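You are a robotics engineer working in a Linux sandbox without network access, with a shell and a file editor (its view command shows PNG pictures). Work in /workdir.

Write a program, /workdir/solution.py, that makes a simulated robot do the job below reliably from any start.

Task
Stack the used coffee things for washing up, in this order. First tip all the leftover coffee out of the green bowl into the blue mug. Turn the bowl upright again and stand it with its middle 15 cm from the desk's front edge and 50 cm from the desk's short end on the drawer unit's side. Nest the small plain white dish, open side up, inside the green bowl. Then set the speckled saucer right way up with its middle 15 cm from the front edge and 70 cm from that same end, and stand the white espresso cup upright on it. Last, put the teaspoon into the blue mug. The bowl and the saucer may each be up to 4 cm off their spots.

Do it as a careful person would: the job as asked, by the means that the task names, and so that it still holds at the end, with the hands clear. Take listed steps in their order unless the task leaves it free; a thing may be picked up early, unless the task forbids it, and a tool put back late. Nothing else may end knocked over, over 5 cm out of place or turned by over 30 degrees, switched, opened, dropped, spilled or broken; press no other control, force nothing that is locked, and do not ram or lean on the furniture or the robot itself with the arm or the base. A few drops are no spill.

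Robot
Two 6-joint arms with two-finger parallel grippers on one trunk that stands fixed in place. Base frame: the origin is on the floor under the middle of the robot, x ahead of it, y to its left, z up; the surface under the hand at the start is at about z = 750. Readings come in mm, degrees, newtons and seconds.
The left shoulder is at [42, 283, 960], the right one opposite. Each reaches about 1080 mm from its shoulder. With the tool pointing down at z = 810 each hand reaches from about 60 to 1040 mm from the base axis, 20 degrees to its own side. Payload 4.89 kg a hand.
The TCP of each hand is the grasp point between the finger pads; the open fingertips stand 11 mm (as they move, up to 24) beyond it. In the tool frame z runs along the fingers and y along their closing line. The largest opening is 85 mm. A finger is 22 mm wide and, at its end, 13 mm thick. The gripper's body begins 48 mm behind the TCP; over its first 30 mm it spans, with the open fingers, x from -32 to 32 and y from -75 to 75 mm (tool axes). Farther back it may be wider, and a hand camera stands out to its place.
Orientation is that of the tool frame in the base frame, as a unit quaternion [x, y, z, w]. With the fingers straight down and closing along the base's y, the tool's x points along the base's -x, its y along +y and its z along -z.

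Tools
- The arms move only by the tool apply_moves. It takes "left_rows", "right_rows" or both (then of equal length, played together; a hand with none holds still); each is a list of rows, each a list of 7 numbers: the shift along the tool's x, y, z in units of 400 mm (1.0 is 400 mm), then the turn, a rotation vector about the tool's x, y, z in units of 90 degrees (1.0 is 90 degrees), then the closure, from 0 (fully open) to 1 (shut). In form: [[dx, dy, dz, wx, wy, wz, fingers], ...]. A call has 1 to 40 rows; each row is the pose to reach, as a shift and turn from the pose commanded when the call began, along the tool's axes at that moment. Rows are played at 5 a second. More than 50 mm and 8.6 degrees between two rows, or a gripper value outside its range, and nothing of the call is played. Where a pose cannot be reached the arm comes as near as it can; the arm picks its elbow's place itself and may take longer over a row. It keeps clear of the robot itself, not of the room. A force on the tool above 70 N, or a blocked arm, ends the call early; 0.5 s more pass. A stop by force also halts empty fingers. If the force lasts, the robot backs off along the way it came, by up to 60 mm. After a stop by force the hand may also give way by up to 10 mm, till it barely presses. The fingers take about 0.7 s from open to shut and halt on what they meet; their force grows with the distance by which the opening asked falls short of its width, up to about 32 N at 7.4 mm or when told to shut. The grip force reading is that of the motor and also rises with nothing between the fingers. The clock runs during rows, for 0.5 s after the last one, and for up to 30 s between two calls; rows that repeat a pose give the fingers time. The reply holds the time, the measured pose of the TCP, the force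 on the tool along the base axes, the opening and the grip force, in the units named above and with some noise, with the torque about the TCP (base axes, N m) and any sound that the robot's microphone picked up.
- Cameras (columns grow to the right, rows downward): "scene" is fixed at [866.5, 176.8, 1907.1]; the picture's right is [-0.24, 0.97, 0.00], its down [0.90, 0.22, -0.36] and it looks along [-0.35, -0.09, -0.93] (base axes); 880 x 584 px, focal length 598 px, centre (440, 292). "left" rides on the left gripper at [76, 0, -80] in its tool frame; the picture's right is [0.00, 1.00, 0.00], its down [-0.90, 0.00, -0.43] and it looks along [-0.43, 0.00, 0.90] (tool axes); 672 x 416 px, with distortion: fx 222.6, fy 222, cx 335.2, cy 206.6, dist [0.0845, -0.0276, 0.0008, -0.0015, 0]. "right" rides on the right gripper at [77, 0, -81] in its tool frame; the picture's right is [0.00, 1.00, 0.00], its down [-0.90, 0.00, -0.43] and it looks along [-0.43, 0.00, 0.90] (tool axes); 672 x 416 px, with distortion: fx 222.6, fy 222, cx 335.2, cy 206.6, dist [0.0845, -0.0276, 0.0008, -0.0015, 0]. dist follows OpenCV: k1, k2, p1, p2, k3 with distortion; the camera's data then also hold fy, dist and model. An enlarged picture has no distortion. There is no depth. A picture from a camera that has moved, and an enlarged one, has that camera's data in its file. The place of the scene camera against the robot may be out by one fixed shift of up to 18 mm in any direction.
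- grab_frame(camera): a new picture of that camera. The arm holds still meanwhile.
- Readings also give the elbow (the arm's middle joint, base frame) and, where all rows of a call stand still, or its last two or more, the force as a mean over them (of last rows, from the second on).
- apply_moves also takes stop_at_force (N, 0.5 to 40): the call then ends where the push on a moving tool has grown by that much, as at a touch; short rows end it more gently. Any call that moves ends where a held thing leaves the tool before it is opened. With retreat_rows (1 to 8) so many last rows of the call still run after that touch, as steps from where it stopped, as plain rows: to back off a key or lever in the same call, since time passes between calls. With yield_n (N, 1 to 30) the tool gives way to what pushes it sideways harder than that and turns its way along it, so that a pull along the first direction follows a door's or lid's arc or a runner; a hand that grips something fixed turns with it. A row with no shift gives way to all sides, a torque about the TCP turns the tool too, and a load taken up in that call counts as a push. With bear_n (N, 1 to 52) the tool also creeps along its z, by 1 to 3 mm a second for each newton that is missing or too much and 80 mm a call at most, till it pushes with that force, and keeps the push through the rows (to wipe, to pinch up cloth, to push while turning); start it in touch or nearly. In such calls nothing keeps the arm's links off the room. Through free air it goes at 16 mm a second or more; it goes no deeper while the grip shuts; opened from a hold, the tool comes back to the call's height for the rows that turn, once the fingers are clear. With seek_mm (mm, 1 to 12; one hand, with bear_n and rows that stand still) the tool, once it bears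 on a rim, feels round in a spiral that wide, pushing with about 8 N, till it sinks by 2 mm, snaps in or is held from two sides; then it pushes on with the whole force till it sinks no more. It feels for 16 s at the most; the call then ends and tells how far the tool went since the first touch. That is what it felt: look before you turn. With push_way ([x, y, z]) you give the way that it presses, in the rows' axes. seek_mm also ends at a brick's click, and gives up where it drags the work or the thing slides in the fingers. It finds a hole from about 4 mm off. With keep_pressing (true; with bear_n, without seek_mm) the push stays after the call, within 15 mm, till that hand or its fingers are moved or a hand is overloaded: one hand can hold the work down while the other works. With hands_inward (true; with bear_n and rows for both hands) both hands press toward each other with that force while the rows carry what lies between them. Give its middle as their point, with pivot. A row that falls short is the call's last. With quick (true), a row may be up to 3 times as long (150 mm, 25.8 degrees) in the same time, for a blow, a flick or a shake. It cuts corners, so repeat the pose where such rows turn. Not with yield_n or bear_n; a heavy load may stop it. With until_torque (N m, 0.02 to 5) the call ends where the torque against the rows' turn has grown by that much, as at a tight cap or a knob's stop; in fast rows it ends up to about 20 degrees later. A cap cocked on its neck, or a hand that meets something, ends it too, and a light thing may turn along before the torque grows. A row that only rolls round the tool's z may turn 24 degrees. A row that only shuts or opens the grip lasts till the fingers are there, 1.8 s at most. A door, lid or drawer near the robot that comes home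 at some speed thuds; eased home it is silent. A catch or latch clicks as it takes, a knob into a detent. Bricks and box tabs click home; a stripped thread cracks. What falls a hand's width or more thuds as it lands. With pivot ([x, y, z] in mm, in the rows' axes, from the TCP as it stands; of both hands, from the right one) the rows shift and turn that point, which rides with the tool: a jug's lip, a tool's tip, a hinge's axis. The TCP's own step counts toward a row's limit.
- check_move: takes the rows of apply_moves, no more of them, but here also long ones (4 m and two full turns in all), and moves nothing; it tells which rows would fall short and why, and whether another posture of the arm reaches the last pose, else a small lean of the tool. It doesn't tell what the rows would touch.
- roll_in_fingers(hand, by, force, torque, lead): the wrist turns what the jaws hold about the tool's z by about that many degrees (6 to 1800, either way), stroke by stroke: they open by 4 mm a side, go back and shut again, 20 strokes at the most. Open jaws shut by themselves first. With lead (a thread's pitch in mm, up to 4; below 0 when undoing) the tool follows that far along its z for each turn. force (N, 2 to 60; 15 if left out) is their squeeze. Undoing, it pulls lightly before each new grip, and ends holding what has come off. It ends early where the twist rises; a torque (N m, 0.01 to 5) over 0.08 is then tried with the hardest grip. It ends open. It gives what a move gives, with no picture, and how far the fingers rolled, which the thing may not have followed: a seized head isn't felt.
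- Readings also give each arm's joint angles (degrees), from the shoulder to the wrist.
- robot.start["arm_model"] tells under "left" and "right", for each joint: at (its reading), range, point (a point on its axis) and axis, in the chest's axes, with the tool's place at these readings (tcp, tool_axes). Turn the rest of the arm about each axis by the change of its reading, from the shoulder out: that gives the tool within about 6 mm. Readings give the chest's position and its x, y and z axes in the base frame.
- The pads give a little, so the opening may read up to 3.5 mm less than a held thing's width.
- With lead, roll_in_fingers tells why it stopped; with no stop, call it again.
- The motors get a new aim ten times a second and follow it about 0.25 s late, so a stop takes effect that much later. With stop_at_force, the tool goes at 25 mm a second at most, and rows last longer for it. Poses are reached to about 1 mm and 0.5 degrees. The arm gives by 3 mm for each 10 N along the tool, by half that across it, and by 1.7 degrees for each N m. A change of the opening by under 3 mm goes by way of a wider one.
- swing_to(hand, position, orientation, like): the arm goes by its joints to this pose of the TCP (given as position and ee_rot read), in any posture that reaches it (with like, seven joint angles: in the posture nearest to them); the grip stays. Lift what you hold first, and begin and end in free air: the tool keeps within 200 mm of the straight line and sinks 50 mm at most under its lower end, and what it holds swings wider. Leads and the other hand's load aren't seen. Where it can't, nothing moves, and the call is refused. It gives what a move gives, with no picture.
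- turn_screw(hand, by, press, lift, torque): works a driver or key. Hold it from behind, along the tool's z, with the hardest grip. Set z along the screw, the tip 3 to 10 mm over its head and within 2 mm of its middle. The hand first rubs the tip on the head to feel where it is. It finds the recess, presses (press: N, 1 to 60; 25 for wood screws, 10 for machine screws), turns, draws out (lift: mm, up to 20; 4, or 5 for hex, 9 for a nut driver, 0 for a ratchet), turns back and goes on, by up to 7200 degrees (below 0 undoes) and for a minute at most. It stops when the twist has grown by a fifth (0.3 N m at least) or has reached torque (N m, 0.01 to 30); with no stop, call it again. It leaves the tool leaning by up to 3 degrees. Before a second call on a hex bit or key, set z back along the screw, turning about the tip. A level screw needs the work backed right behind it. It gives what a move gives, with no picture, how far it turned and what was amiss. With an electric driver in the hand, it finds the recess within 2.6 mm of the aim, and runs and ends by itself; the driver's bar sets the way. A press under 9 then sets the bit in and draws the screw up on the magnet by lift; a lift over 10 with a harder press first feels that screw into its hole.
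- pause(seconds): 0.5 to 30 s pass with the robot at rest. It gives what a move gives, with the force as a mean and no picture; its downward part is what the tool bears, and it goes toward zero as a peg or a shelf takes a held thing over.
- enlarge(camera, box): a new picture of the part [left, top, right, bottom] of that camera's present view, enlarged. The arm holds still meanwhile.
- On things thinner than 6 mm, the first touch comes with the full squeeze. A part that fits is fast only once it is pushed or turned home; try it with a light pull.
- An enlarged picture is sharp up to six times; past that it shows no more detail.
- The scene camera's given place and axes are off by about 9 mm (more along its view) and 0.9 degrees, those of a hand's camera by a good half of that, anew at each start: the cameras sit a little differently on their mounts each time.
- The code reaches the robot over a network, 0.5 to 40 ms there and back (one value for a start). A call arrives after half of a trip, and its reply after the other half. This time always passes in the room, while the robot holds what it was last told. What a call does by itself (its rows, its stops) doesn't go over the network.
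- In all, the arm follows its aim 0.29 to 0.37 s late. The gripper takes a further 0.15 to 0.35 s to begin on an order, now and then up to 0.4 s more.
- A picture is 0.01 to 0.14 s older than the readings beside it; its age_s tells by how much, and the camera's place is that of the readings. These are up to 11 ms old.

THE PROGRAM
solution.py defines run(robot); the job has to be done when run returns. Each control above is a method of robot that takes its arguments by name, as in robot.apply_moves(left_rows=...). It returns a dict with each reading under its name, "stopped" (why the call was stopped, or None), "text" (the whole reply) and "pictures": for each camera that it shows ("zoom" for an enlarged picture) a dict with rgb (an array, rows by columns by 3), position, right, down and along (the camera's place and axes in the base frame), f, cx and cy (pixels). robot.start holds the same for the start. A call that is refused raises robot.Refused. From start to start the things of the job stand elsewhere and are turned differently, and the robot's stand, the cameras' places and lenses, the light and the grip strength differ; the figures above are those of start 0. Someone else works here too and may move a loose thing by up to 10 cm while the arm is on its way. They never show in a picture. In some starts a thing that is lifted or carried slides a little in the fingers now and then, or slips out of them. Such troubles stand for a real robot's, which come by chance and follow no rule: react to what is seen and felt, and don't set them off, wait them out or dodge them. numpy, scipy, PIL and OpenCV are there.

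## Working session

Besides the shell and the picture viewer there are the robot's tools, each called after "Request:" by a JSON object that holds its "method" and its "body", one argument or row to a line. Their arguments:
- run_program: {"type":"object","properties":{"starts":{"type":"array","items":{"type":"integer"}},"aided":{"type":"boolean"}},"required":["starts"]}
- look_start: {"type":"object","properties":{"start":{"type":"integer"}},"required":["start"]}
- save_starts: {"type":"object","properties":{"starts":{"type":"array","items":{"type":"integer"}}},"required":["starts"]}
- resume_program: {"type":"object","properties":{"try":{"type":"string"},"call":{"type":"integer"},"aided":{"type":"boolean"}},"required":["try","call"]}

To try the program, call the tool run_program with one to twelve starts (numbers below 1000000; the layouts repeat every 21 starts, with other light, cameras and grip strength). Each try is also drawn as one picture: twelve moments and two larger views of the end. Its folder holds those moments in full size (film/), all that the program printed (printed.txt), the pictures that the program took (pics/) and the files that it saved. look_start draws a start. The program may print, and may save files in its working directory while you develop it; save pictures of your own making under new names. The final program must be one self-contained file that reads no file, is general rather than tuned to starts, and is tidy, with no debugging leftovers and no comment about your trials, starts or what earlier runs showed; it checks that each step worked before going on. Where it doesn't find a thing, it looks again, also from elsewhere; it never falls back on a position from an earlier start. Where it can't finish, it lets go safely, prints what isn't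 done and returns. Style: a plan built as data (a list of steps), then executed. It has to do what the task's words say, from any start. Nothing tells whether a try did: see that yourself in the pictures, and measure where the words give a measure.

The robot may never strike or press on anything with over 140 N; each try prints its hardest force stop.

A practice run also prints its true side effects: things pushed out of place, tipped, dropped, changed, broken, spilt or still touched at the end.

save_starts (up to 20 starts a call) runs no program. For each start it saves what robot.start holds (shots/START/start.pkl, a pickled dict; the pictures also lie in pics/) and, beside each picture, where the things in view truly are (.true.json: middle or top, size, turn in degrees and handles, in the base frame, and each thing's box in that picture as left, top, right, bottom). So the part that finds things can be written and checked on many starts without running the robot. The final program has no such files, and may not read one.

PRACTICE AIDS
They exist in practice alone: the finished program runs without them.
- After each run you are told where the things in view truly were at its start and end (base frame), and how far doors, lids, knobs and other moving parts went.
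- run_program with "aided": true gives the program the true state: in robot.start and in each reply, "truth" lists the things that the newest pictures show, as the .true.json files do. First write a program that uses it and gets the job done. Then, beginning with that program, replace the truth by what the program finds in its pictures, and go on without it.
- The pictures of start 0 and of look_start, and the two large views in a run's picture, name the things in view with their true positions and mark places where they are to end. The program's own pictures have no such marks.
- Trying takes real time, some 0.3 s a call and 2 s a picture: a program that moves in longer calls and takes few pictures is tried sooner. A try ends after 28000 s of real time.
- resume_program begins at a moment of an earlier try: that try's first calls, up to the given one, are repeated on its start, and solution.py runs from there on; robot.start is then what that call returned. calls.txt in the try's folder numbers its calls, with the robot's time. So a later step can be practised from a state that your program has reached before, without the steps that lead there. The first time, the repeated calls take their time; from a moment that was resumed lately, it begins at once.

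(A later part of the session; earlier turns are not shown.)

```bash
cd /workdir; cat parts/p4* parts/p5*
```

```text
# ---------------------------------------------------------------- pictures

def gripper_hulls(opening):
    """Sets of corners in the tool frame whose hulls cover the gripper in its own camera's picture."""
    def block(x, ys, zs):
        return np.array(list(itertools.product((-x, x), ys, zs)))

    half, tip = opening / 2, fingertip(opening)
    one_side = [block(12.5, (half - 1.5, half + 15), (tip + 1.5, tip - 40)),
                np.vstack([block(17, (half - 2, half + 27), (tip - 38, tip - 56)), block(20, (5, 30), [-62])]),
                np.vstack([block(13, (half + 10, half + 26), [tip - 48]), block(13, (48, 77), (-29, -66))])]
    return one_side + [hull * [1, -1, 1] for hull in one_side] + [block(24, (-38, 38), (-50, -62))]


def ramp(values, none, full):
    return np.clip((values - none) / (full - none), 0, 1).astype(np.float32)


class View:
    """A picture with its camera.  `mount` is how far the camera sits off its given place,
    and `hulls` are sets of points that block the view."""

    def __init__(self, picture, mount=np.zeros(6), hulls=()):
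        self.rgb = picture['rgb']
        self.focal = np.array([picture['f'], picture.get('fy') or picture['f']])
        self.centre = np.array([picture['cx'], picture['cy']])
        self.dist = np.zeros(5) if picture.get('dist') is None else np.array(picture['dist'], float)
        along = unit(picture['along'])
        self.given = frame(picture['position'], unit(np.cross(along, picture['right'])), along)
        self.mounted(mount)
        self.free = np.pad(1 - self.cover(hulls, 0)[2:-2, 2:-2], 2)
        self._sort_colours()

    def _sort_colours(self):
        """Grade each pixel against the desk's orange wood, whatever the light and the cast."""
        red, green, blue = np.moveaxis(np.log(cv2.GaussianBlur(self.rgb.astype(np.float32), (0, 0), 0.7) + 8), 2, 0)
        self.tones = np.dstack([green - red, blue - red, (red + green + blue) / 3])
        wooden = (self.tones[..., 1] < -0.85) & (self.tones[..., 0] < -0.3)
        wood = np.median(self.tones[wooden], 0) if wooden.any() else np.float32([-0.6, -1.45, 4.5])
        greener, bluer = self.tones[..., 0], self.tones[..., 1]
        self.light = self.tones[..., 2] - wood[2]
        self.plain = np.minimum(ramp(bluer / wood[1], 0.68, 0.40), ramp(greener / wood[0], 0.78, 0.48))
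        self.unlike_wood = ramp(greener / wood[0], 0.92, 0.62)
        white = self.plain * ramp(self.light, -1.2, -0.6) * ramp(np.maximum(greener, bluer), 0.10, 0.02)
        black = ramp(self.light, -1.3, -1.7)
        self.shades = {'white': white,
                       'green': np.maximum(self.plain * ramp(greener, -0.06, 0.03), black),
                       'blue': self.plain * ramp(bluer - greener, -0.02, 0.12),
                       'dark': ramp(self.light, 0, -0.3) * self.unlike_wood,
                       'black': black}

    def mounted(self, mount):
        self.pose = self.given @ at(mount[:3]) @ turn(mount[3:], 1)
        self.eye = self.pose[:3, 3]

    def without(self, hulls):
        """The same view with these sets of points blocked out."""
        view = copy.copy(self)
        view.free = self.free * (1 - self.cover(hulls, 2))
        return view

    def cover(self, hulls, margin):
        """An image that is 1 over these sets of points, each grown sideways by the margin."""
        image = np.zeros(self.rgb.shape[:2], np.float32)
        for hull in hulls:
            grown = (hull[:, None] + heading(np.arange(0, 360, 45.0)) * margin).reshape(-1, 3)
            if np.all(self.rays(grown)[:, 2] > 5):
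                cv2.fillConvexPoly(image, cv2.convexHull(self.pixels(grown).round().astype(np.int32)), 1)
        return image

    def pixels(self, points):
        local = self.rays(points)
        flat = np.clip(local[..., :2] / np.maximum(local[..., 2:], 1e-3), -9, 9)
        x, y = flat[..., 0], flat[..., 1]
        k1, k2, p1, p2, k3 = self.dist
        r2 = np.minimum(x * x + y * y, 3.0)
        swell = 1 + r2 * (k1 + r2 * (k2 + r2 * k3))
        bent = np.stack([x * swell + 2 * p1 * x * y + p2 * (r2 + 2 * x * x),
                         y * swell + p1 * (r2 + 2 * y * y) + 2 * p2 * x * y], -1)
        return bent * self.focal + self.centre

    def rays(self, points):
        """Directions to the points in the camera's own axes."""
        return (points - self.eye) @ self.pose[:3, :3]

    def hits(self, rays, z):
        ways = rays @ self.pose[:3, :3].T
        return self.eye + ways * (z - self.eye[2]) / ways[..., 2:]

    def sample(self, image, points):
        """The image's values at a table of points, and 1 where the point is in plain view."""
        where = self.pixels(points).astype(np.float32)
        return (cv2.remap(image, where, None, cv2.INTER_LINEAR, borderMode=cv2.BORDER_REPLICATE),
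                cv2.remap(self.free, where, None, cv2.INTER_NEAREST))


def level_grid(middle, reach, pitch, z):
    """A square table of points at height z; x grows down its rows and y along them."""
    steps = np.arange(-round(reach / pitch), round(reach / pitch) + 1) * pitch
    x, y = np.meshgrid(middle[0] + steps, middle[1] + steps, indexing='ij')
    return np.dstack([x, y, np.full_like(x, z, dtype=float)])


def same_spots(a, b, search):
    """Rays of two views to the same marks on the desk, found by matching patches of its top."""
    half, pitch = 13, 1.5
    grid = level_grid((a.hits(UP, DESK_Z) + b.hits(UP, DESK_Z)) / 2, 420, pitch, DESK_Z)
    (one, seen_a), (other, seen_b) = (view.sample(view.light, grid) for view in (a, b))
    one, other = (cv2.GaussianBlur(g, (0, 0), 1) - cv2.GaussianBlur(g, (0, 0), 5) for g in (one, other))
    reach = half + search
    seen = cv2.erode(np.uint8(seen_a * seen_b), np.ones((2 * half + 9,) * 2, np.uint8))
    seen[:reach] = seen[-reach:] = seen[:, :reach] = seen[:, -reach:] = 0
    marks = cv2.goodFeaturesToTrack(one, 220, 0.002, 12, mask=seen, blockSize=9)
    pairs = []
    for j, i in [] if marks is None else marks[:, 0].astype(int):
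        fit = cv2.matchTemplate(other[i - reach:i + reach + 1, j - reach:j + reach + 1],
                                one[i - half:i + half + 1, j - half:j + half + 1], cv2.TM_CCOEFF_NORMED)
        u, v = np.unravel_index(fit.argmax(), fit.shape)
        if fit[u, v] > 0.7 and 0 < min(u, v) and max(u, v) < 2 * search:
            shift = [u + summit(fit[u - 1:u + 2, v]) - search, v + summit(fit[u, v - 1:v + 2]) - search, 0]
            pairs.append([grid[i, j], grid[i, j] + pitch * np.array(shift)])
    pairs = np.reshape(pairs, (-1, 2, 3))
    return a.rays(pairs[:, 0]), b.rays(pairs[:, 1])


def summit(three):
    """Where the peak lies between three samples whose middle one is the highest."""
    return (three[0] - three[2]) / (2 * (three[0] - 2 * three[1] + three[2]) - 1e-9)


def calibrate(views):
    """The mount that makes several views of one hand's camera agree on the desk top."""
    def misses(mount):
        for view in views:
            view.mounted(mount)
        return np.concatenate([(a.hits(from_a, DESK_Z) - b.hits(from_b, DESK_Z))[:, :2]
                               for a, b, from_a, from_b in matches])

    def softened(mount, scale):
        miss = misses(mount)
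        size = np.linalg.norm(miss, axis=1, keepdims=True) + 1e-9
        return np.r_[(miss / size * scale * np.sqrt(np.log1p((size / scale) ** 2))).ravel(),
                     mount / [8, 8, 12, 1, 1, 1]]

    mount = np.zeros(6)
    for search, scales in ((16, (4, 2, 1)), (4, (1, 0.5))):
        matches = [(a, b, *same_spots(a, b, search)) for a, b in itertools.combinations(views, 2)]
        for scale in scales:
            mount = least_squares(softened, mount, args=(scale,)).x
        agreeing = np.sum(np.linalg.norm(misses(mount), axis=1) < 1.2)
    if agreeing < 40:
        raise Trouble('the views of a hand camera do not agree')
    return mount


# ---------------------------------------------------------------- finding things

def mean_under(values, seen, kernel):
    """The mean of the values that are seen under the kernel, and the share that is seen."""
    kernel = np.float32(kernel) / np.sum(kernel)
    share = cv2.filter2D(seen, -1, kernel, borderType=cv2.BORDER_CONSTANT)
    return cv2.filter2D(values * seen, -1, kernel, borderType=cv2.BORDER_CONSTANT) / np.maximum(share, 0.05), share


def peaks(score, grid, count, spacing):
    """The best places of a table of scores, each with its score."""
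    score = score.copy()
    for _ in range(count):
        index = np.unravel_index(score.argmax(), score.shape)
        yield grid[index], score[index]
        score[np.linalg.norm(grid - grid[index], axis=-1) < spacing] = -9


def rim_places(thing, views, near, reach):
    """Places within reach where a disc of the thing's colour and size lies at the height of its rim."""
    pitch = 2.0
    grid = level_grid(near, reach + thing.rim + 10, pitch, near[2] + thing.height)
    radius = np.linalg.norm(level_grid([0, 0], thing.rim + 10, pitch, 0), axis=-1)
    bands = [(0, thing.rim - 8), (thing.rim - 8, thing.rim - 1.5), (thing.rim + 1.5, thing.rim + 8)]
    total, weight = 0, 0.15
    for view in views:
        shade, seen = view.sample(view.shades[thing.inside], grid)
        (core, _), (inner, share), (outer, _) = (
            mean_under(shade, seen, (radius >= a) & (radius < b)) for a, b in bands)
        vote = ramp(share, 0.35, 0.8)
        total, weight = total + vote * (inner - outer) * (0.5 + core / 2), weight + vote
    within = np.linalg.norm(grid[..., :2] - near[:2], axis=-1) <= reach
    return [(place - UP * thing.height, score)
            for place, score in peaks(total / weight * within, grid, 3, thing.rim)]


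def fit_rim(thing, views, pose, axes, play):
    """Move the pose till the rim lies on the pictures' edges.  `play` is how far it is likely to
    shift along and turn about the given axes.  Gives the pose and the share of the rim that shows."""
    def moved(amounts):
        return axes @ at(amounts[:3]) @ turn(amounts[3:], 1) @ inverse(axes) @ pose

    ways = heading(np.arange(0, 360, 4.0))
    offsets = np.arange(-16, 16.1, 0.25)
    circle = ways * thing.rim + UP * thing.height
    chance, total = np.random.default_rng(0), np.zeros(6)
    for _ in range(2):
        now = moved(total * play)
        drifts = np.array([placed(inverse(now) @ moved(total * play + step), circle) - circle for step in np.eye(6)])
        table = placed(now, circle[:, None] + ways[:, None] * offsets[:, None])
        edges, slopes = [], []
        for view in views:
            tones, seen = view.sample(view.tones, table)
            eye = placed(inverse(now), view.eye) - UP * thing.height
            blur = max(0.5, 0.6 * np.linalg.norm(eye) / view.focal[0]) / 0.25
            steps = np.gradient(gaussian_filter(tones, (40 / thing.rim, blur, 0), mode=('wrap', 'nearest', 'nearest')), axis=1)
            edge = np.linalg.norm(steps * [1, 1, 0.4], axis=-1) * blur
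            shown = seen[:, 40:-40].min(1) > 0
            edges.append((edge / (edge + 0.06) * seen)[shown])
            outward = ways + np.outer((thing.rim - ways @ eye) / eye[2], UP)
            slopes.append((np.sum(drifts * outward, -1).T * play)[shown])
        edges, slopes = np.vstack(edges), np.vstack(slopes)
        if len(edges) < 14:
            return pose, 0.0

        def strengths(moves):
            index = np.clip(np.rint((moves @ slopes.T - offsets[0]) / 0.25).astype(int), 0, len(offsets) - 1)
            return edges[np.arange(len(edges)), index]

        best = np.zeros(6)
        for shrink in 0.6 ** np.arange(8):
            moves = np.vstack([best, best + chance.normal(size=(900, 6)) * shrink])
            best = moves[np.argmax(strengths(moves).mean(1) - 0.005 * np.sum((total + moves) ** 2, 1))]
        total = total + best
    return moved(total * play), np.mean(strengths(best[None]) > 0.3)


def find_handle(thing, views, place):
    """The bearing of the handle, and how plainly it shows in the thing's outside colour."""
    bearings = np.arange(0, 360, 5.0)
    loop = [(0.3, 0.8), (0.6, 0.78), (0.8, 0.65), (0.82, 0.55), (0.75, 0.45)]
    points = np.stack([place + heading(bearings) * (thing.rim + out * thing.handle) + UP * up * thing.height
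                       for out, up in loop], 1)
    total, weight = 0.35, 1.0
    for view in views:
        shade, seen = view.sample(view.shades[thing.outside], points)
        seen = seen * (1 - view.sample(view.cover([place + thing.outline()[:-1]], 3), points)[0])
        total, weight = total + (shade * seen).sum(1), weight + seen.sum(1)
    score = gaussian_filter(total / weight, 1, mode='wrap')
    return bearings[score.argmax()], score.max()


def spoon_marks(view, grid):
    """How much each point stands out from the wood about it, as a thin grey or dark thing does."""
    tones, seen = view.sample(view.tones, grid)
    size = 2 * int(22 / (grid[1, 0, 0] - grid[0, 0, 0])) + 1
    about = cv2.medianBlur(np.uint8(np.clip(tones * 30 + 80, 0, 255)), size) / np.float32(30) - 80 / 30
    greener, bluer, lighter = np.moveaxis(tones - about, 2, 0)
    mark = np.maximum(ramp(bluer + greener, 0.05, 0.7), 0.8 * ramp(-lighter, 0.15, 0.8) * ramp(greener, -0.25, -0.1))
    return np.maximum(mark, view.sample(view.plain, grid)[0]), seen


def find_spoon(views, near, reach):
    """The pose of the spoon on the desk, and how well its outline matches."""
    pitch = 1.25
    grid = level_grid(near, reach + 90, pitch, DESK_Z + SPOON.height / 2)
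    marks, seen = np.swapaxes([spoon_marks(view, grid) for view in views], 0, 1)
    marks, seen = (marks * seen).sum(0) / np.maximum(seen.sum(0), 1), seen.max(0)
    ring = heading(np.arange(25, 340, 15.0) + 180) @ [1, 1j, 0]
    oval = ring.real * 22.5 + ring.imag * 14.5j
    shaft = np.arange(-115, -25, 4.0)
    bands = [np.r_[oval * 0.45, oval * 0.85], oval * 1.35,
             np.r_[shaft - 2j, shaft + 2j], np.r_[shaft - 10j, shaft + 10j, -125, -130]]

    def scores(trials):
        """Each trial is the middle of the spoon's bowl, and the spoon's bearing."""
        means = []
        for band in bands:
            points = (trials[:, :2] - grid[0, 0, :2]) @ [[1], [1j]] + np.exp(1j * np.radians(trials[:, 2:])) * band
            where = np.float32(np.dstack([points.imag, points.real]) / pitch)
            shown = cv2.remap(seen, where, None, cv2.INTER_LINEAR).mean(1)
            means.append(cv2.remap(marks, where, None, cv2.INTER_LINEAR).mean(1) / np.maximum(shown, 0.5))
        return np.sqrt(np.maximum(means[0] - 2 * means[1], 0) * np.maximum(means[2] - 2 * means[3], 0))

    blobs = cv2.GaussianBlur(marks, (0, 0), 7 / pitch) - cv2.GaussianBlur(marks, (0, 0), 20 / pitch)
    blobs *= np.linalg.norm(grid[..., :2] - near[:2], axis=-1) <= reach + 50
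    nearby = np.array(list(itertools.product((-6, -2, 2, 6), (-6, -2, 2, 6), range(0, 360, 3))))
    found, chance = [], np.random.default_rng(0)
    for place, _ in peaks(blobs[::2, ::2], grid[::2, ::2], 10 + int(reach / 5), 18):
        trials = nearby + [*place[:2], 0]
        found.append(trials[scores(trials).argmax()])
    trials = np.array(found)
    for shrink in 0.6 ** np.arange(5):
        best = trials[scores(trials).argmax()]
        trials = np.vstack([best, best + chance.normal(size=(600, 3)) * 3 * shrink])
    return at([*best[:2], DESK_Z]) @ turn(UP, best[2]) @ at(-47.5 * X), scores(best[None])[0]


def rim_filled(thing, views, pose):
    """How much the band just inside the rim is unlike the desk's wood, and the share of it that is in view."""
    band = placed(pose, heading(np.arange(0, 360, 6.0))[:, None] * (thing.rim - np.arange(3, 9))[:, None]
                  + UP * thing.height)
    filled, seen = np.swapaxes([view.sample(view.unlike_wood, band) for view in views], 0, 1)
    return np.sum(filled * seen) / max(seen.sum(), 1), seen.max(0).mean()


def confirm(thing, views, place, least=0.72):
    """The thing's exact pose if it stands within some mm of the place, else None."""
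    pose, share = fit_rim(thing, views, at(place), at(place), np.array([3.5, 3.5, 0, 0, 0, 0]))
    return pose if share > least and rim_filled(thing, views, pose)[0] > 0.6 else None


def find(thing, views, expected, reach):
    """The pose of the thing if the views show it within reach of where it is expected, else None.
    The two cups are told apart by their handles."""
    near, facing = expected[:3, 3], bearing(expected[:3, 0])
    if thing is SPOON:
        pose, score = find_spoon(views, near, reach)
        return pose if score > (0.48 if len(views) > 1 else 0.62) else None
    white_on_white = thing is CUP and near[2] > DESK_Z + 1
    pose = confirm(thing, views, near, 0.53 if white_on_white else 0.72)
    if pose is not None and white_on_white:     # the handle does not show against the saucer
        return pose @ turn(UP, facing)
    if pose is None:
        poses = (confirm(thing, views, place) for place, score in rim_places(thing, views, near, reach) if score > 0.25)
        pose = next((pose for pose in poses if pose is not None and (
            thing not in (CUP, DARK_CUP) or (find_handle(CUP, views, pose[:3, 3])[1] > 0.47) == (thing is CUP))), None)
    if pose is None:
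        return None
    angle, plainly = find_handle(thing, views, pose[:3, 3]) if thing.handle else (0, 0)
    return pose @ turn(UP, angle if plainly > (0.25 if thing is DARK_CUP else 0.47) else facing)


def bottom_tones(thing, view, pose, level):
    """The tones of what is in plain view of the thing's bottom, or of a pool that high in it."""
    eye = placed(inverse(pose), view.eye)
    bottom = level_grid([0, 0], thing.foot, 1.5, level)
    at_rim = bottom + (eye - bottom) * (thing.height - level) / (eye[2] - level)
    tones, seen = view.sample(view.tones, placed(pose, bottom))
    return tones[(seen > 0) & (np.linalg.norm(bottom[..., :2], axis=-1) < thing.foot - 12)
                 & (np.linalg.norm(at_rim[..., :2], axis=-1) < thing.rim - 7)]


def is_empty(bowl, view, pose):
    """True if the bowl's bottom shows no pool that is darker and browner than its wall."""
    eye = placed(inverse(pose), view.eye)
    far_wall = heading(bearing(-eye) + np.arange(-60, 61, 5.0)[None]) * (bowl.rim - 6) + UP * (bowl.height - 14)
    wall = np.median(view.sample(view.tones, placed(pose, far_wall))[0][0], 0)
    greener, _, lighter = (bottom_tones(bowl, view, pose, FLOOR + 2) - wall).T
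    return len(lighter) > 0 and np.mean((lighter < -0.45) & (greener < -0.18)) < 0.2


def shows_spoon(mug, view, pose):
    """True if something breaks the even dark of the coffee in the mug."""
    light = bottom_tones(mug, view, pose, 18)[:, 2]
    return len(light) > 100 and np.mean(light > np.quantile(light, 0.2) + 0.5) > 0.1


def find_corner(views):
    """The x of the desk's front edge and the y of its end on the drawer side, the robot's left."""
    grid = level_grid([450, 450], 330, 1.5, DESK_Z)
    wood, seen = np.swapaxes([view.sample(ramp(view.tones[..., 1], -0.6, -1.0) * (1 - view.shades['black']), grid)
                              for view in views], 0, 1)
    wood = np.where(seen > 0, wood, 1).min(0) * seen.max(0)
    sums = cv2.integral(wood - 0.5 * seen.max(0))
    i, j = np.unravel_index((sums[-1] - sums).argmax(), sums.shape)
    if min(i, j) < 10 or max(i, j) > len(grid) - 10:
        raise Trouble("the desk's corner is not in view")
    return grid[i, j, :2] - 0.75


def find_clutter(views, corner, known):
    """Posts over whatever stands on the desk beside the known things.
    A place counts as filled up to the height at which the views see bare desk through it."""
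    grid = level_grid([corner[0] + 395, corner[1] - 720], 380, 5.0, DESK_Z)
    outlines = [placed(pose, thing.outline()) for thing, pose in known.items()]
    layers = []
    for view in views:
        filled = np.maximum(view.plain * ramp(view.light, 0.6, 0.35), ramp(view.light, -0.9, -1.3))
        layers.append((view, np.dstack([filled, 1 - view.cover(outlines, 12)])))
    top, standing = np.zeros(grid.shape[:2], np.float32), True
    for height in (4, 14, 24, 34, 44, 54):
        bare = seen = 0
        for view, layer in layers:
            values, shown = view.sample(layer, grid + UP * height)
            shown = shown * values[..., 1]
            bare, seen = bare + shown * (values[..., 0] < 0.3), seen + shown
        standing = standing & (bare <= 0.2 * seen) & (seen > 1)
        top[standing] = height + 8
    top = cv2.dilate(cv2.morphologyEx(top, cv2.MORPH_OPEN, np.ones((2, 2))), np.ones((3, 3)))[1::3, 1::3]
    places = grid[1::3, 1::3][top > 0]
    return np.column_stack([places[:, :2], np.tile([0, 9], (len(places), 1)), DESK_Z + top[top > 0]])
```

```bash
cd /workdir; cat parts/p6* parts/p7*
```

```text
# ---------------------------------------------------------------- moving a hand

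BRISK, STEADY, GENTLE, CREEP = (40, 7.5), (24, 5.0), (9, 2.5), (4, 1.5)     # mm and degrees a row


def raised(poses, by):
    poses = np.array(poses)
    poses[..., 2, 3] += by
    return poses


class Hand:
    """One arm with its gripper and its camera."""

    def __init__(self, cell, side):
        self.cell, self.side = cell, side
        self.arm = Arm(cell.readings, side)
        self.opening = FULL_OPENING
        self.mount = np.zeros(6)
        self.load = self.grip = self.held = None    # the thing, its Grip, its pose in the tool frame

    def reading(self, name):
        return self.cell.readings[f'{self.side}_{name}']

    @property
    def pose(self):
        pose = at(self.reading('position'))
        pose[:3, :3] = Rotation.from_quat(self.reading('ee_rot')).as_matrix()
        return pose

    def bears(self):
        """The weight on the tool, in newtons."""
        return -self.cell.call('pause', seconds=1)[f'{self.side}_mean force'][2]

    def snap(self):
        """A picture, with the gripper's outline in it."""
        picture = self.cell.call('grab_frame', camera=self.side)['pictures'][self.side]
        return picture, [placed(self.pose, hull) for hull in gripper_hulls(self.reading('width'))]

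    def look(self, hulls=()):
        picture, gripper = self.snap()
        return View(picture, self.mount, [*gripper, *hulls])

    def balls(self, poses, opening):
        """Balls round arm, hand, fingers and load at each pose, and the joint readings there."""
        parts = [HAND_BALLS, finger_balls(opening)]
        if self.load:
            points = placed(self.held, self.load.outline() - UP * self.grip.droop)
            parts.append(np.column_stack([points, np.full(len(points), 2.0)]))
        joints = self.arm.joints(poses)
        return np.concatenate([self.arm.balls(joints), carried(poses, np.vstack(parts))], 1), joints

    def _play(self, poses, touch=None):
        """One call through the poses; True if it ended at the touch that was asked for."""
        steps = inverse(self.pose) @ poses
        rows = np.column_stack([steps[:, :3, 3] / 400,
                                Rotation.from_matrix(steps[:, :3, :3]).as_rotvec(degrees=True) / 90,
                                np.full(len(poses), 1 - self.opening / FULL_OPENING)])
        options = {'stop_at_force': touch} if touch else {}
        stopped = self.cell.call('apply_moves', **{f'{self.side}_rows': rows.tolist()}, **options)['stopped']
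        if stopped and not (touch and 'as much as was asked' in stopped):
            raise Trouble(stopped)
        return bool(stopped)

    def follow(self, path, pace, touch=None):
        """Go through the poses, easing in and out; True if a touch ended it."""
        path = np.concatenate([self.pose[None], np.reshape(path, (-1, 4, 4))])
        shifts = np.linalg.norm(np.diff(path[:, :3, 3], axis=0), axis=1)
        angles = angle_between(path[:-1], path[1:])
        efforts = np.maximum(shifts / pace[0], angles / pace[1]) + 1e-6
        knots = np.r_[0, np.cumsum(efforts)]
        calls = np.r_[0, np.cumsum(np.maximum(efforts / 37, angles / 160))]
        cuts = np.interp(np.linspace(0, calls[-1], math.ceil(calls[-1]) + 1), calls, knots)
        for begin, end in zip(cuts, cuts[1:]):
            count = math.ceil(end - begin) + (2 if end - begin > 1 else 0)
            speeds = np.minimum(np.minimum(np.arange(count), np.arange(count)[::-1]) + 1, 3)
            where = np.minimum(begin + (end - begin) * np.cumsum(speeds) / speeds.sum(), knots[-1])
            if self._play(blend(path, knots, where), touch):
                return True
        if np.linalg.norm(self.pose[:3, 3] - path[-1, :3, 3]) > 7 + shifts.sum() / 80:
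            raise Trouble(f'the {self.side} hand fell short of its aim')
        return False

    def set_fingers(self, opening):
        self.opening = opening
        self._play(self.pose[None])

    def _sweeps(self, goal):
        """Ways to the goal, each with its cost.  They turn about the upright either way round,
        evenly, late or early, and go straight or bowed."""
        here = self.pose
        quat = Rotation.from_matrix(goal[:3, :3] @ here[:3, :3].T).as_quat()
        twist = wrapped(2 * math.degrees(math.atan2(quat[2], quat[3])))
        shift = goal[:3, 3] - here[:3, 3]
        aside = heading(bearing(shift) + 90)
        for lag, spin in itertools.product((0, 1, -1), (twist, twist - math.copysign(360, twist))):
            share = np.linspace(0, 1, int(max(np.linalg.norm(shift) / 14, abs(spin) / 5) * (1 + abs(lag))) + 12)
            turned = share - lag * share * (1 - share)
            path = np.array([turn(UP, spin * s) for s in turned]) @ blend([here, turn(UP, -spin) @ goal], [0, 1], turned)
            moved = share + lag * share * (1 - share)
            for bow in (0, -60, 60, -140, 140, -260, 260):
                path[:, :3, 3] = here[:3, 3] + np.outer(moved, shift) + np.outer(np.sin(moved * np.pi), aside * bow)
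                yield path.copy(), abs(bow) + abs(spin) + 150 * abs(lag)

    def _gaps(self, path, obstacles):
        balls, joints = self.balls(path, self.reading('width'))
        gaps = np.minimum(obstacles.gap(balls), (balls[..., 2] - balls[..., 3]).min(1) - DESK_Z)
        sound = (self.arm.ease(joints) > -4) & (np.abs(np.diff(joints, axis=0, prepend=joints[:1])).max(1) < 45)
        return np.where(sound, gaps, -99.0)

    def route(self, goal):
        """The cheapest clear way to the goal; it rises only as far as it has to."""
        obstacles = self.cell.obstacles(self)
        margin = 16.0 if self.load else 30.0
        first, last = (self._gaps(pose[None], obstacles)[0] for pose in (self.pose, goal))
        lifts = np.array([0, 15, 30, 50, 75, 110, 160])
        best, least = None, np.inf
        for path, detour in self._sweeps(goal):
            if detour >= least:
                continue
            gone = np.r_[0, np.cumsum(np.linalg.norm(np.diff(path[:, :3, 3], axis=0), axis=1) + 2)]
            wanted = np.minimum(margin, np.minimum(first + gone / 5, last + (gone[-1] - gone) / 5) - 1)
            clear = np.array([self._gaps(raised(path, lift), obstacles) >= wanted for lift in lifts])
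            if not clear.any(0).all():
                continue
            need = lifts[clear.argmax(0)]
            rise = (need - 0.7 * np.maximum(np.abs(gone[:, None] - gone) - 20, 0)).max(1)
            path = raised(path, rise)
            cost = detour + 3 * rise.mean()
            if cost < least and np.all(self._gaps(path, obstacles) >= wanted - 4):
                best, least = np.concatenate([path, goal[None]]), cost
        return best

    def travel(self, goal):
        """Go to the goal through free air, by way of the hand's place of rest if need be."""
        pace = STEADY if self.load else BRISK
        path = self.route(goal)
        if path is None and not self.load:
            path = self.route(self.cell.rest(self))
            if path is not None:
                self.follow(path, pace)
                path = self.route(goal)
        if path is None:
            raise Trouble(f'the {self.side} hand finds no clear way')
        self.follow(path, pace)


# ---------------------------------------------------------------- ways to take hold

ALL_ROUND = np.arange(0, 360, 15.0)


@dataclass
class Grip:
    """Tool poses in the thing's frame, and what the fingers do there."""
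    pose: np.ndarray        # where the fingers take hold
    entry: np.ndarray       # from where they move in
    opening: float          # on the way in and out
    squeeze: float          # the opening asked for in order to hold
    widths: tuple           # between these readings the thing is held
    cost: float = 0.0
    spins: np.ndarray = None    # turns about the thing's axis at which the grip may be taken
    on_desk: bool = False       # the fingertips feel for the desk before they move in
    felt: bool = True           # the reading of the opening tells whether the thing is still there
    in_view: bool = False       # the hand's camera is sure to see the thing's rim
    shove: float = 0.0          # how far the thing slides away from the fingers as they move in
    droop: float = 0.0          # how far its free side sinks once it is lifted

    @property
    def hover(self):
        """From here the camera sees the whole thing."""
        return raised(self.entry @ at(-45 * UP), 35)


def downward(point, yaw=0.0, lean=0.0):
    """The tool at a point, fingers down, closing along y before the yaw, leaning to point along x."""
    return at(point) @ turn(UP, yaw) @ turn(Y, -lean) @ frame([0, 0, 0], Y, -UP)


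def rim_grips(thing, depth):
    """One finger inside the wall and one outside, the fingertips that far under the rim."""
    wall = at([thing.rim - 1.5, 0, thing.height]) @ turn(Y, bearing([thing.height, thing.rim - thing.foot]))
    for yaw, lean in itertools.product((90, -90), (0, 20, -20)):
        pose = wall @ downward([0, 0, fingertip(4) - depth], yaw, lean)
        yield Grip(pose, pose @ at(-(depth + 12) * UP), 34, 0, (0.8, 11), abs(lean) / 3, ALL_ROUND, in_view=True)


def inside_grips(thing):
    """Both fingers inside, spread against the wall, so that nothing stands out beyond the rim."""
    spread = 2 * thing.rim - 28
    for lean in (0, 15, -15, 30, -30, 42, -42):
        tips = [16 * math.tan(math.radians(lean)), 0, thing.height - 18 + abs(lean) / 25]
        pose = downward(tips, 0, lean) @ at(-fingertip(spread) * UP)
        yield Grip(pose, raised(pose, 38), 45, spread, (spread - 9, spread + 8), abs(lean) / 3, ALL_ROUND, felt=False)


def body_grips(thing):
    """Across the body, clear of the handle."""
    spins = np.r_[-45:46:15, 135:226:15]
    for lean in (0, 18, -18, 33, -33):
        pose = downward(UP * (thing.height - 13), 0, lean)
        yield Grip(pose, pose @ at(-42 * UP), 80, 0, (2 * thing.rim - 10, 2 * thing.rim + 5), abs(lean) / 5, spins)


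def edge_grips(thing):
    """Slanting, with the lower finger slid along the desk under the edge."""
    opening, slant = 30.0, 50.0
    for yaw in (90, -90):
        tool = turn(Y, slant) @ downward([0, 0, 0], yaw)
        lower_tip = placed(tool, [0, -math.copysign(opening / 2, yaw), fingertip(opening)])
        pose = at([thing.rim - 12, 0, 9] - lower_tip) @ tool
        yield Grip(pose, at([21, 0, 10]) @ pose, opening, 0, (0.6, 12), 0, ALL_ROUND,
                   on_desk=True, shove=7, droop=30)


def handle_grips(spoon):
    """Across the spoon's handle, for choice near its end and leaning toward its bowl."""
    for from_end, lean, cant, roll in itertools.product((52, 70), (30, 15, 0, -15, -30), (0, 8, -8), (0, 180)):
        tips = at([from_end - spoon.length / 2, 0, 2 + abs(lean) / 5.5 + abs(cant) / 3]) @ turn(X, cant)
        pose = tips @ downward([0, 0, 0], 0, lean) @ at(-fingertip(24) * UP) @ turn(UP, roll)
        cost = (30 - lean) / 5 + abs(cant) + (from_end - 52) / 3
        yield Grip(pose, raised(pose, 12), 24, 0, (2, 14), cost, np.zeros(1), on_desk=True)


GRIPS = {BOWL: list(rim_grips(BOWL, 30)), DISH: list(inside_grips(DISH)), SAUCER: list(edge_grips(SAUCER)),
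         CUP: list(body_grips(CUP)), SPOON: list(handle_grips(SPOON))}


def spun(pose, spins, poses):
    """For each spin about the upright of `pose`, the row of poses given in its frame."""
    return np.array([pose @ turn(UP, spin) @ np.array(poses) for spin in spins])


def ways_down(thing, place):
    """Ways for the thing to come down on a place of the desk."""
    return spun(at(place), ALL_ROUND, [at(UP * (28 + GRIPS[thing][0].droop)), np.eye(4)])
```

```bash
cd /workdir; cat parts/p8*
```

```text
# ---------------------------------------------------------------- the robot at the desk

# Where each hand looks from at first: depth, distance from the desk's end, height, yaw, lean.
OUTLOOKS = {'right': [(130, 900, 330, 0, 0), (390, 800, 310, -80, 0), (340, 720, 290, 15, 18)],
            'left': [(80, 330, 350, 0, 0), (390, 620, 310, 80, 0), (340, 520, 290, -15, 18)]}
SEARCH_REACH = 130.0


class Cell:
    """The two hands, and what is known about the desk and the things on it."""

    def __init__(self, robot):
        self.robot, self.readings = robot, dict(robot.start)
        self.left, self.right = self.hands = [Hand(self, 'left'), Hand(self, 'right')]
        self.corner = None
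        self.clutter = np.array([[800, 0, 0, 700, DESK_Z + 130]])     # until the desk has been looked at
        self.where = {}     # each thing's pose, as far as it is known
        self.seen = set()   # the things that were seen there since they were last touched

    def call(self, control, **arguments):
        try:
            reply = getattr(self.robot, control)(**arguments)
        except self.robot.Refused as refusal:
            raise Trouble(f'{control} was refused: {refusal}') from refusal
        self.readings.update(reply)
        return reply

    def spot(self, depth, along, height=0.0):
        """The point that far behind the desk's front edge, from its drawer end, and over its top."""
        return np.array([self.corner[0] + depth, self.corner[1] - along, DESK_Z + height])

    def other(self, hand):
        return self.right if hand is self.left else self.left

    def holder(self, thing):
        return next((hand for hand in self.hands if hand.load is thing), None)

    def rider(self, base):
        """What is thought to stand in the base, if anything."""
        upper = {BOWL: DISH, SAUCER: CUP}.get(base)
        stacked = {upper, base} <= self.where.keys() and apart(self.place_of(upper), self.place_of(base)) < 30
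        return upper if stacked and not self.holder(upper) else None

    def place_of(self, thing):
        return self.where[thing][:3, 3]

    def stands_near(self, thing, place, slack):
        return thing in self.seen and apart(self.place_of(thing), place) < slack

    def note(self, thing, pose):
        """Note the thing's pose.  If it has moved, what stood in it is taken to have gone along."""
        rider = self.rider(thing)
        if rider and apart(self.place_of(thing), pose[:3, 3]) > 10:
            self.where[rider] = at(pose[:3, 3] - self.place_of(thing)) @ self.where[rider]
            self.seen.discard(rider)
        self.where[thing] = pose

    # ------------------------------------------------------------ room to move

    def rest(self, hand):
        return downward([390, 350, DESK_Z + 350] if hand is self.left else [330, -560, DESK_Z + 370])

    def send_to_rest(self, hand):
        if not hand.load and np.linalg.norm((hand.pose - self.rest(hand))[:3, 3]) > 70:
            hand.travel(self.rest(hand))

    def posts(self, without):
        """Upright tubes round all that stands on the desk."""
        away = [*without, self.left.load, self.right.load]
        away += [self.rider(thing) for thing in away]
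        poses = {thing: pose for thing, pose in self.where.items() if thing not in away}
        if self.corner is not None:
            poses[JUG] = at(self.spot(*JUG_CORNER[:2])) @ turn(UP, JUG_CORNER[2])
        return np.vstack([self.clutter, *(thing.posts(pose) for thing, pose in poses.items())])

    def obstacles(self, hand, without=(), other_resting=False):
        other = self.other(hand)
        pose = self.rest(other) if other_resting and not other.load else other.pose
        boxes = [np.sort([self.spot(*corner) for corner in np.transpose(box)], 0)
                 for box in KEEP_OUT.values() if self.corner is not None]
        boxes.append(TRUNK + self.readings['chest position'])
        (balls,), (joints,) = other.balls(pose[None], FULL_OPENING)
        balls = np.vstack([balls, other.arm.root(joints)]) + [0, 0, 0, 20]
        return Obstacles(self.posts(without), np.array(boxes), balls)

    def marks(self, hand, ways, opening, without=()):
        """How well the arm manages each of the ways, rows of tool poses; below zero it does not."""
        count, length = ways.shape[:2]
        balls, joints = hand.balls(ways.reshape(-1, 4, 4), opening)
        ease = hand.arm.ease(joints).reshape(count, length).min(1)
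        joints = np.nan_to_num(joints.reshape(count, length, 6))
        sound = (ease > 2) & (np.abs(np.diff(joints, axis=1)).max((1, 2), initial=0) < 90)
        if not sound.any():
            return np.full(count, -1000.0)
        balls, obstacles = balls[np.repeat(sound, length)], self.obstacles(hand, without, True)
        over_desk = balls[..., 2] - balls[..., 3] - DESK_Z
        links = np.minimum(obstacles.gap(balls[:, :LINK_BALLS]), over_desk[:, :LINK_BALLS].min(1))
        tool = np.minimum(obstacles.gap(balls[:, LINK_BALLS:]), over_desk[:, LINK_BALLS:][:, :len(HAND_BALLS)].min(1))
        gaps, link_gaps = np.full((2, count), -99.0)
        gaps[sound], link_gaps[sound] = np.reshape([np.minimum(links, tool), links], (2, -1, length)).min(2)
        travel = np.abs(joints[:, 0] - np.nan_to_num(hand.arm.joints(hand.pose[None]))).max(1)
        marks = (20 + np.minimum(gaps, 25) + np.minimum(gaps, 8) + 0.2 * np.minimum(link_gaps, 60)
                 + 0.4 * np.minimum(ease, 30) - 0.03 * travel)
        return np.where(gaps > 0, marks, gaps - 500)

    # ------------------------------------------------------------ looking

    def tour(self, hand, shift=0.0):
        """Pictures from the hand's outlooks."""
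        self.send_to_rest(self.other(hand))
        hand.set_fingers(FULL_OPENING)
        snaps = []
        for depth, along, height, yaw, lean in OUTLOOKS[hand.side]:
            hand.travel(downward(self.spot(depth - shift, along + shift, height), yaw, lean))
            snaps.append(hand.snap())
        return snaps

    def survey(self, attempt):
        """Measure the desk, set the cameras right and find every thing."""
        self.left.travel(raised(self.rest(self.left), 30 * attempt))
        self.corner = find_corner([self.left.look()])
        views = []
        for hand in (self.right, self.left):
            snaps = self.tour(hand, 35 * attempt)
            hand.mount = calibrate([View(picture, hulls=hulls) for picture, hulls in snaps])
            views += [View(picture, hand.mount, hulls) for picture, hulls in snaps]
        self.corner = find_corner(views[3:])
        for thing in (BOWL, MUG, DISH, SAUCER, CUP, DARK_CUP, SPOON):
            self.notice(thing, views, self.spot(380, 720), 430)
        self.clutter = find_clutter(views, self.corner, self.where)

    def masked(self, views, thing, near):
        """The views with the other things blocked out, but for those that the thing stands in or bears."""
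        poses = {other: pose for other, pose in self.where.items() if apart(pose[:3, 3], near) > 25}
        poses.update({hand.load: hand.pose @ hand.held for hand in self.hands if hand.load})
        hulls = [placed(pose, other.outline()) for other, pose in poses.items() if other is not thing]
        return [view.without(hulls) for view in views]

    def notice(self, thing, views, near, reach):
        """Note where the views show the thing on the desk; False if they do not."""
        facing = bearing(self.where[thing][:3, 0]) if thing in self.where else 0
        pose = find(thing, self.masked(views, thing, near), at(near) @ turn(UP, facing), reach)
        if pose is None or pose[0, 3] < self.corner[0]:
            return False
        self.note(thing, pose)
        self.seen.add(thing)
        return True

    def glance(self, hand, thing):
        """Look for the thing about its last known place, and for any other that has plainly left its own."""
        views = [hand.look()]
        for other in list(self.where):
            if other not in (thing, SPOON) and not self.holder(other):
                filled, seen = rim_filled(other, self.masked(views, other, self.place_of(other)), self.where[other])
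                if seen > 0.6 and filled < 0.55:
                    self.notice(other, views, self.place_of(other), SEARCH_REACH)
        return self.notice(thing, views, self.place_of(thing), SEARCH_REACH)

    def watch(self, hand, thing):
        """Carry the load to where the hand's camera sees the thing past it, and look for the thing anew."""
        top = at(self.place_of(thing) + UP * thing.height)
        tool = inverse(hand.held)
        eye, way = placed(tool, CAMERA), tool[:3, 2]
        for heights in ((35, 90), (150,)):
            sighted = [eye - way * (eye[2] + height) / way[2] for height in heights]
            self.bring(hand, np.concatenate([spun(top, ALL_ROUND, [at(-point)]) for point in sighted]))
            if self.glance(hand, thing):
                return
        self.seen.discard(thing)
        raise Trouble(f'the {thing.name} is not to be seen past the {hand.load.name}')

    def check_place(self, thing, view):
        """A last look from close by: make sure, as far as it shows, that the thing has stayed where it was."""
        aimed = self.where[thing]
        views = self.masked([view], thing, aimed[:3, 3])
        pose, (filled, seen) = find(thing, views, aimed, SEARCH_REACH), rim_filled(thing, views, aimed)
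        if (seen > 0.15 and filled < 0.6) if pose is None else apart(pose[:3, 3], aimed[:3, 3]) > 9:
            raise Trouble(f'the {thing.name} is not where it was')

    def views_of(self, point):
        """Two views of the point from different slants, by the hand that gets there best."""
        for leans in ((0, 15), (-18,)):
            tools = np.array([downward(point, yaw, lean) for yaw in ALL_ROUND for lean in leans])
            ways = (tools @ at([-20, 0, -190]))[:, None]
            hand, marks = max(((hand, self.marks(hand, ways, FULL_OPENING)) for hand in self.hands),
                              key=lambda choice: choice[1].max() - apart(choice[0].pose[:3, 3], point) / 40)
            if marks.max() > 0:
                self.send_to_rest(self.other(hand))
                hand.travel(ways[marks.argmax(), 0])
                yield hand.look()

    def verify(self, thing):
        """See where the thing stands: first where it is thought to, then round that place, then anywhere."""
        self.seen.discard(thing)
        self.free_hands()
        if thing in self.where:
            place = self.place_of(thing)
            for view in self.views_of(place):
                if (self.notice(thing, [view], place, SEARCH_REACH)
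                        or self.notice(thing, [view], np.r_[place[:2], DESK_Z], 220)):
                    return
        for hand in self.hands:
            views = [View(picture, hand.mount, hulls) for picture, hulls in self.tour(hand, 25)]
            if self.notice(thing, views, self.spot(380, 720), 430):
                return
        raise Trouble(f'the {thing.name} is nowhere to be seen')

    # ------------------------------------------------------------ taking and leaving things

    def choose_grip(self, thing, uses, without):
        """The hand, grip and spin that best take the thing and then go one of the ways in `uses`.
        A grip that serves none of them comes last; it can at least bring the thing nearer."""
        choices = []
        for hand, grip in itertools.product(self.hands, GRIPS[thing]):
            ways = spun(self.where[thing], grip.spins, [grip.hover, grip.entry, grip.pose])
            marks = self.marks(hand, ways, grip.opening, [thing, *without])
            if marks.max() > 0:
                best, *spare = np.sort(self.marks(hand, uses @ grip.pose, grip.opening, [thing, *without]))[:-4:-1]
                mark = marks.max() + max(best, -200) + np.clip(spare, 0, 50).sum() / 10 - grip.cost
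                choices.append((mark, hand, grip, grip.spins[marks.argmax()]))
        if not choices:
            self.seen.discard(thing)
            raise Trouble(f'there is no room to take the {thing.name}')
        return max(choices, key=lambda choice: choice[0])[1:]

    def fetch(self, thing, uses, without=()):
        """Take the thing and lift it clear; gives the hand that holds it."""
        if self.holder(thing):
            return self.holder(thing)
        self.free_hands()
        if self.rider(thing) is CUP:
            self.fetch(CUP, self.spare_places(CUP), [thing])
            self.free_hands()
        for _ in range(4):
            hand, grip, spin = self.choose_grip(thing, uses, without)
            before = dict(self.where)
            self.send_to_rest(self.other(hand))
            hand.opening = grip.opening
            hand.travel(before[thing] @ turn(UP, spin) @ grip.hover)
            if not self.glance(hand, thing):
                self.verify(thing)
            elif all(apart(pose[:3, 3], self.place_of(each)) < 10 and angle_between(pose, self.where[each]) < 15
                     for each, pose in before.items()):
                self.take(hand, thing, grip, spin)
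                return hand
        raise Trouble(f'the {thing.name} does not stay in one place')

    def take(self, hand, thing, grip, spin):
        base = self.where[thing] @ turn(UP, spin)
        entry, pose = base @ grip.entry, base @ grip.pose
        self.seen.discard(thing)
        if hand.follow(entry, GENTLE, touch=5):
            raise Trouble(f'the hand met something over the {thing.name}')
        if thing is not SPOON:
            self.check_place(thing, hand.look())
        if grip.on_desk:
            if not hand.follow(raised(entry, pose[2, 3] - entry[2, 3] - 9), CREEP, touch=3):
                raise Trouble('the fingers did not feel the desk')
            if hand.pose[2, 3] > pose[2, 3] + 4:
                raise Trouble(f'the fingers met something beside the {thing.name}')
            pose = raised(pose, hand.pose[2, 3] + 0.8 - pose[2, 3])
            hand.follow([raised(hand.pose, 0.8), pose], CREEP)
        elif hand.follow(pose, GENTLE, touch=3) and hand.pose[2, 3] > pose[2, 3] + 4:
            raise Trouble(f'the fingers met something on their way to the {thing.name}')
        hand.set_fingers(grip.squeeze)
        hand.load, hand.grip = thing, grip
        hand.held = inverse(hand.pose) @ base @ at(-grip.shove * X) @ turn(UP, -spin if thing is CUP else 0)
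        self.check_hold(hand)
        hand.follow(raised(hand.pose, 24 + grip.droop), GENTLE)
        self.check_hold(hand, hand.look())

    def check_hold(self, hand, view=None):
        """Make sure that the load is still there, and with a view, see how it sits in the fingers."""
        thing, grip, pose = hand.load, hand.grip, hand.pose @ hand.held
        there = grip.widths[0] < hand.reading('width') < grip.widths[1]
        if there and view and not grip.on_desk:
            pinch = hand.pose @ at(UP * (fingertip(hand.reading('width')) - 10))
            fitted, share = fit_rim(thing, [view], pose, pinch, np.array([2, 0.8, 3, 1.2, 4, 0.3]))
            if share > 0.6:
                hand.held = inverse(hand.pose) @ fitted
            elif grip.in_view:
                raise AwkwardGrip(f'the {thing.name} sits askew in the fingers')
            else:
                there = grip.felt or hand.bears() > 0.5
        if not there:
            self.note(thing, at([*pose[:2, 3], DESK_Z]) @ turn(UP, bearing(pose[:3, 0])))
            hand.load = None
            hand.set_fingers(grip.opening)
            raise Trouble(f'the {thing.name} is not in the fingers')

    def bring(self, hand, ways, without=()):
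        """Carry the load to the beginning of the best way that it can get to; gives that way's index."""
        self.send_to_rest(self.other(hand))
        tools = ways @ inverse(hand.held)
        marks = self.marks(hand, tools, hand.reading('width'), without)
        for index in np.argsort(-marks)[:min(np.sum(marks > 0), 24)]:
            path = hand.route(tools[index, 0])
            if path is not None:
                hand.follow(path, STEADY)
                self.check_hold(hand)
                return index
        raise AwkwardGrip(f'there is no room to bring the {hand.load.name}')

    def lower(self, hand, pose, deeper):
        """Go down to the tool pose and that much deeper, but only till the load touches
        or the fingers are about to."""
        poses = np.array([raised(pose, height) for height in np.arange(24, -deeper - 1, -1)])
        balls = carried(poses, np.vstack([finger_balls(hand.reading('width')), finger_balls(hand.grip.opening)]))
        clear = self.obstacles(hand).gap(balls) > 1.5
        over = raised(pose, hand.pose[2, 3] - pose[2, 3])
        hand.follow(over, GENTLE)
        touched = hand.follow(poses[max(np.cumprod(clear).sum() - 1, 0)], GENTLE, touch=3)
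        if touched and hand.pose[2, 3] > pose[2, 3] + 15 + hand.grip.droop:
            hand.follow(over, GENTLE)
            raise Trouble(f'the {hand.load.name} met something on its way down')

    def set_down(self, hand, target):
        """Stand the load upright at the target, and draw the fingers out the way they came in."""
        thing, grip = hand.load, hand.grip
        pose = target @ inverse(hand.held)
        self.lower(hand, pose, 8)
        self.note(thing, target)
        hand.load = None
        if grip.droop:
            hand.set_fingers(14)
            hand.follow(raised(pose, 1), CREEP, touch=5)
        base = hand.pose @ inverse(grip.pose)
        hand.set_fingers(grip.opening)
        hand.follow(base @ grip.entry, GENTLE)
        hand.follow(base @ grip.hover, STEADY)

    def recover(self):
        """After a trouble: see whether a load is still held, and bring the fingers up into free air."""
        self.call('pause', seconds=1)
        for hand in self.hands:
            if hand.load:
                with contextlib.suppress(Trouble):
                    self.check_hold(hand, hand.look())
            if not hand.load and hand.pose[2, 3] < DESK_Z + 130:
                hand.follow(raised(hand.pose, DESK_Z + 130 - hand.pose[2, 3]), GENTLE)

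    def spare_places(self, thing):
        """Ways to stand the thing in the middle of the desk."""
        places = level_grid(self.spot(400, 650), 70, 35, DESK_Z).reshape(-1, 3)
        return np.concatenate([ways_down(thing, place)[::3] for place in places])

    def free_hands(self):
        """Leave whatever is held on a free place."""
        for hand in self.hands:
            if hand.load:
                ways = self.spare_places(hand.load)
                self.set_down(hand, ways[self.bring(hand, ways), -1])

    def let_go(self):
        self.free_hands()
        for hand in self.hands:
            self.send_to_rest(hand)
```

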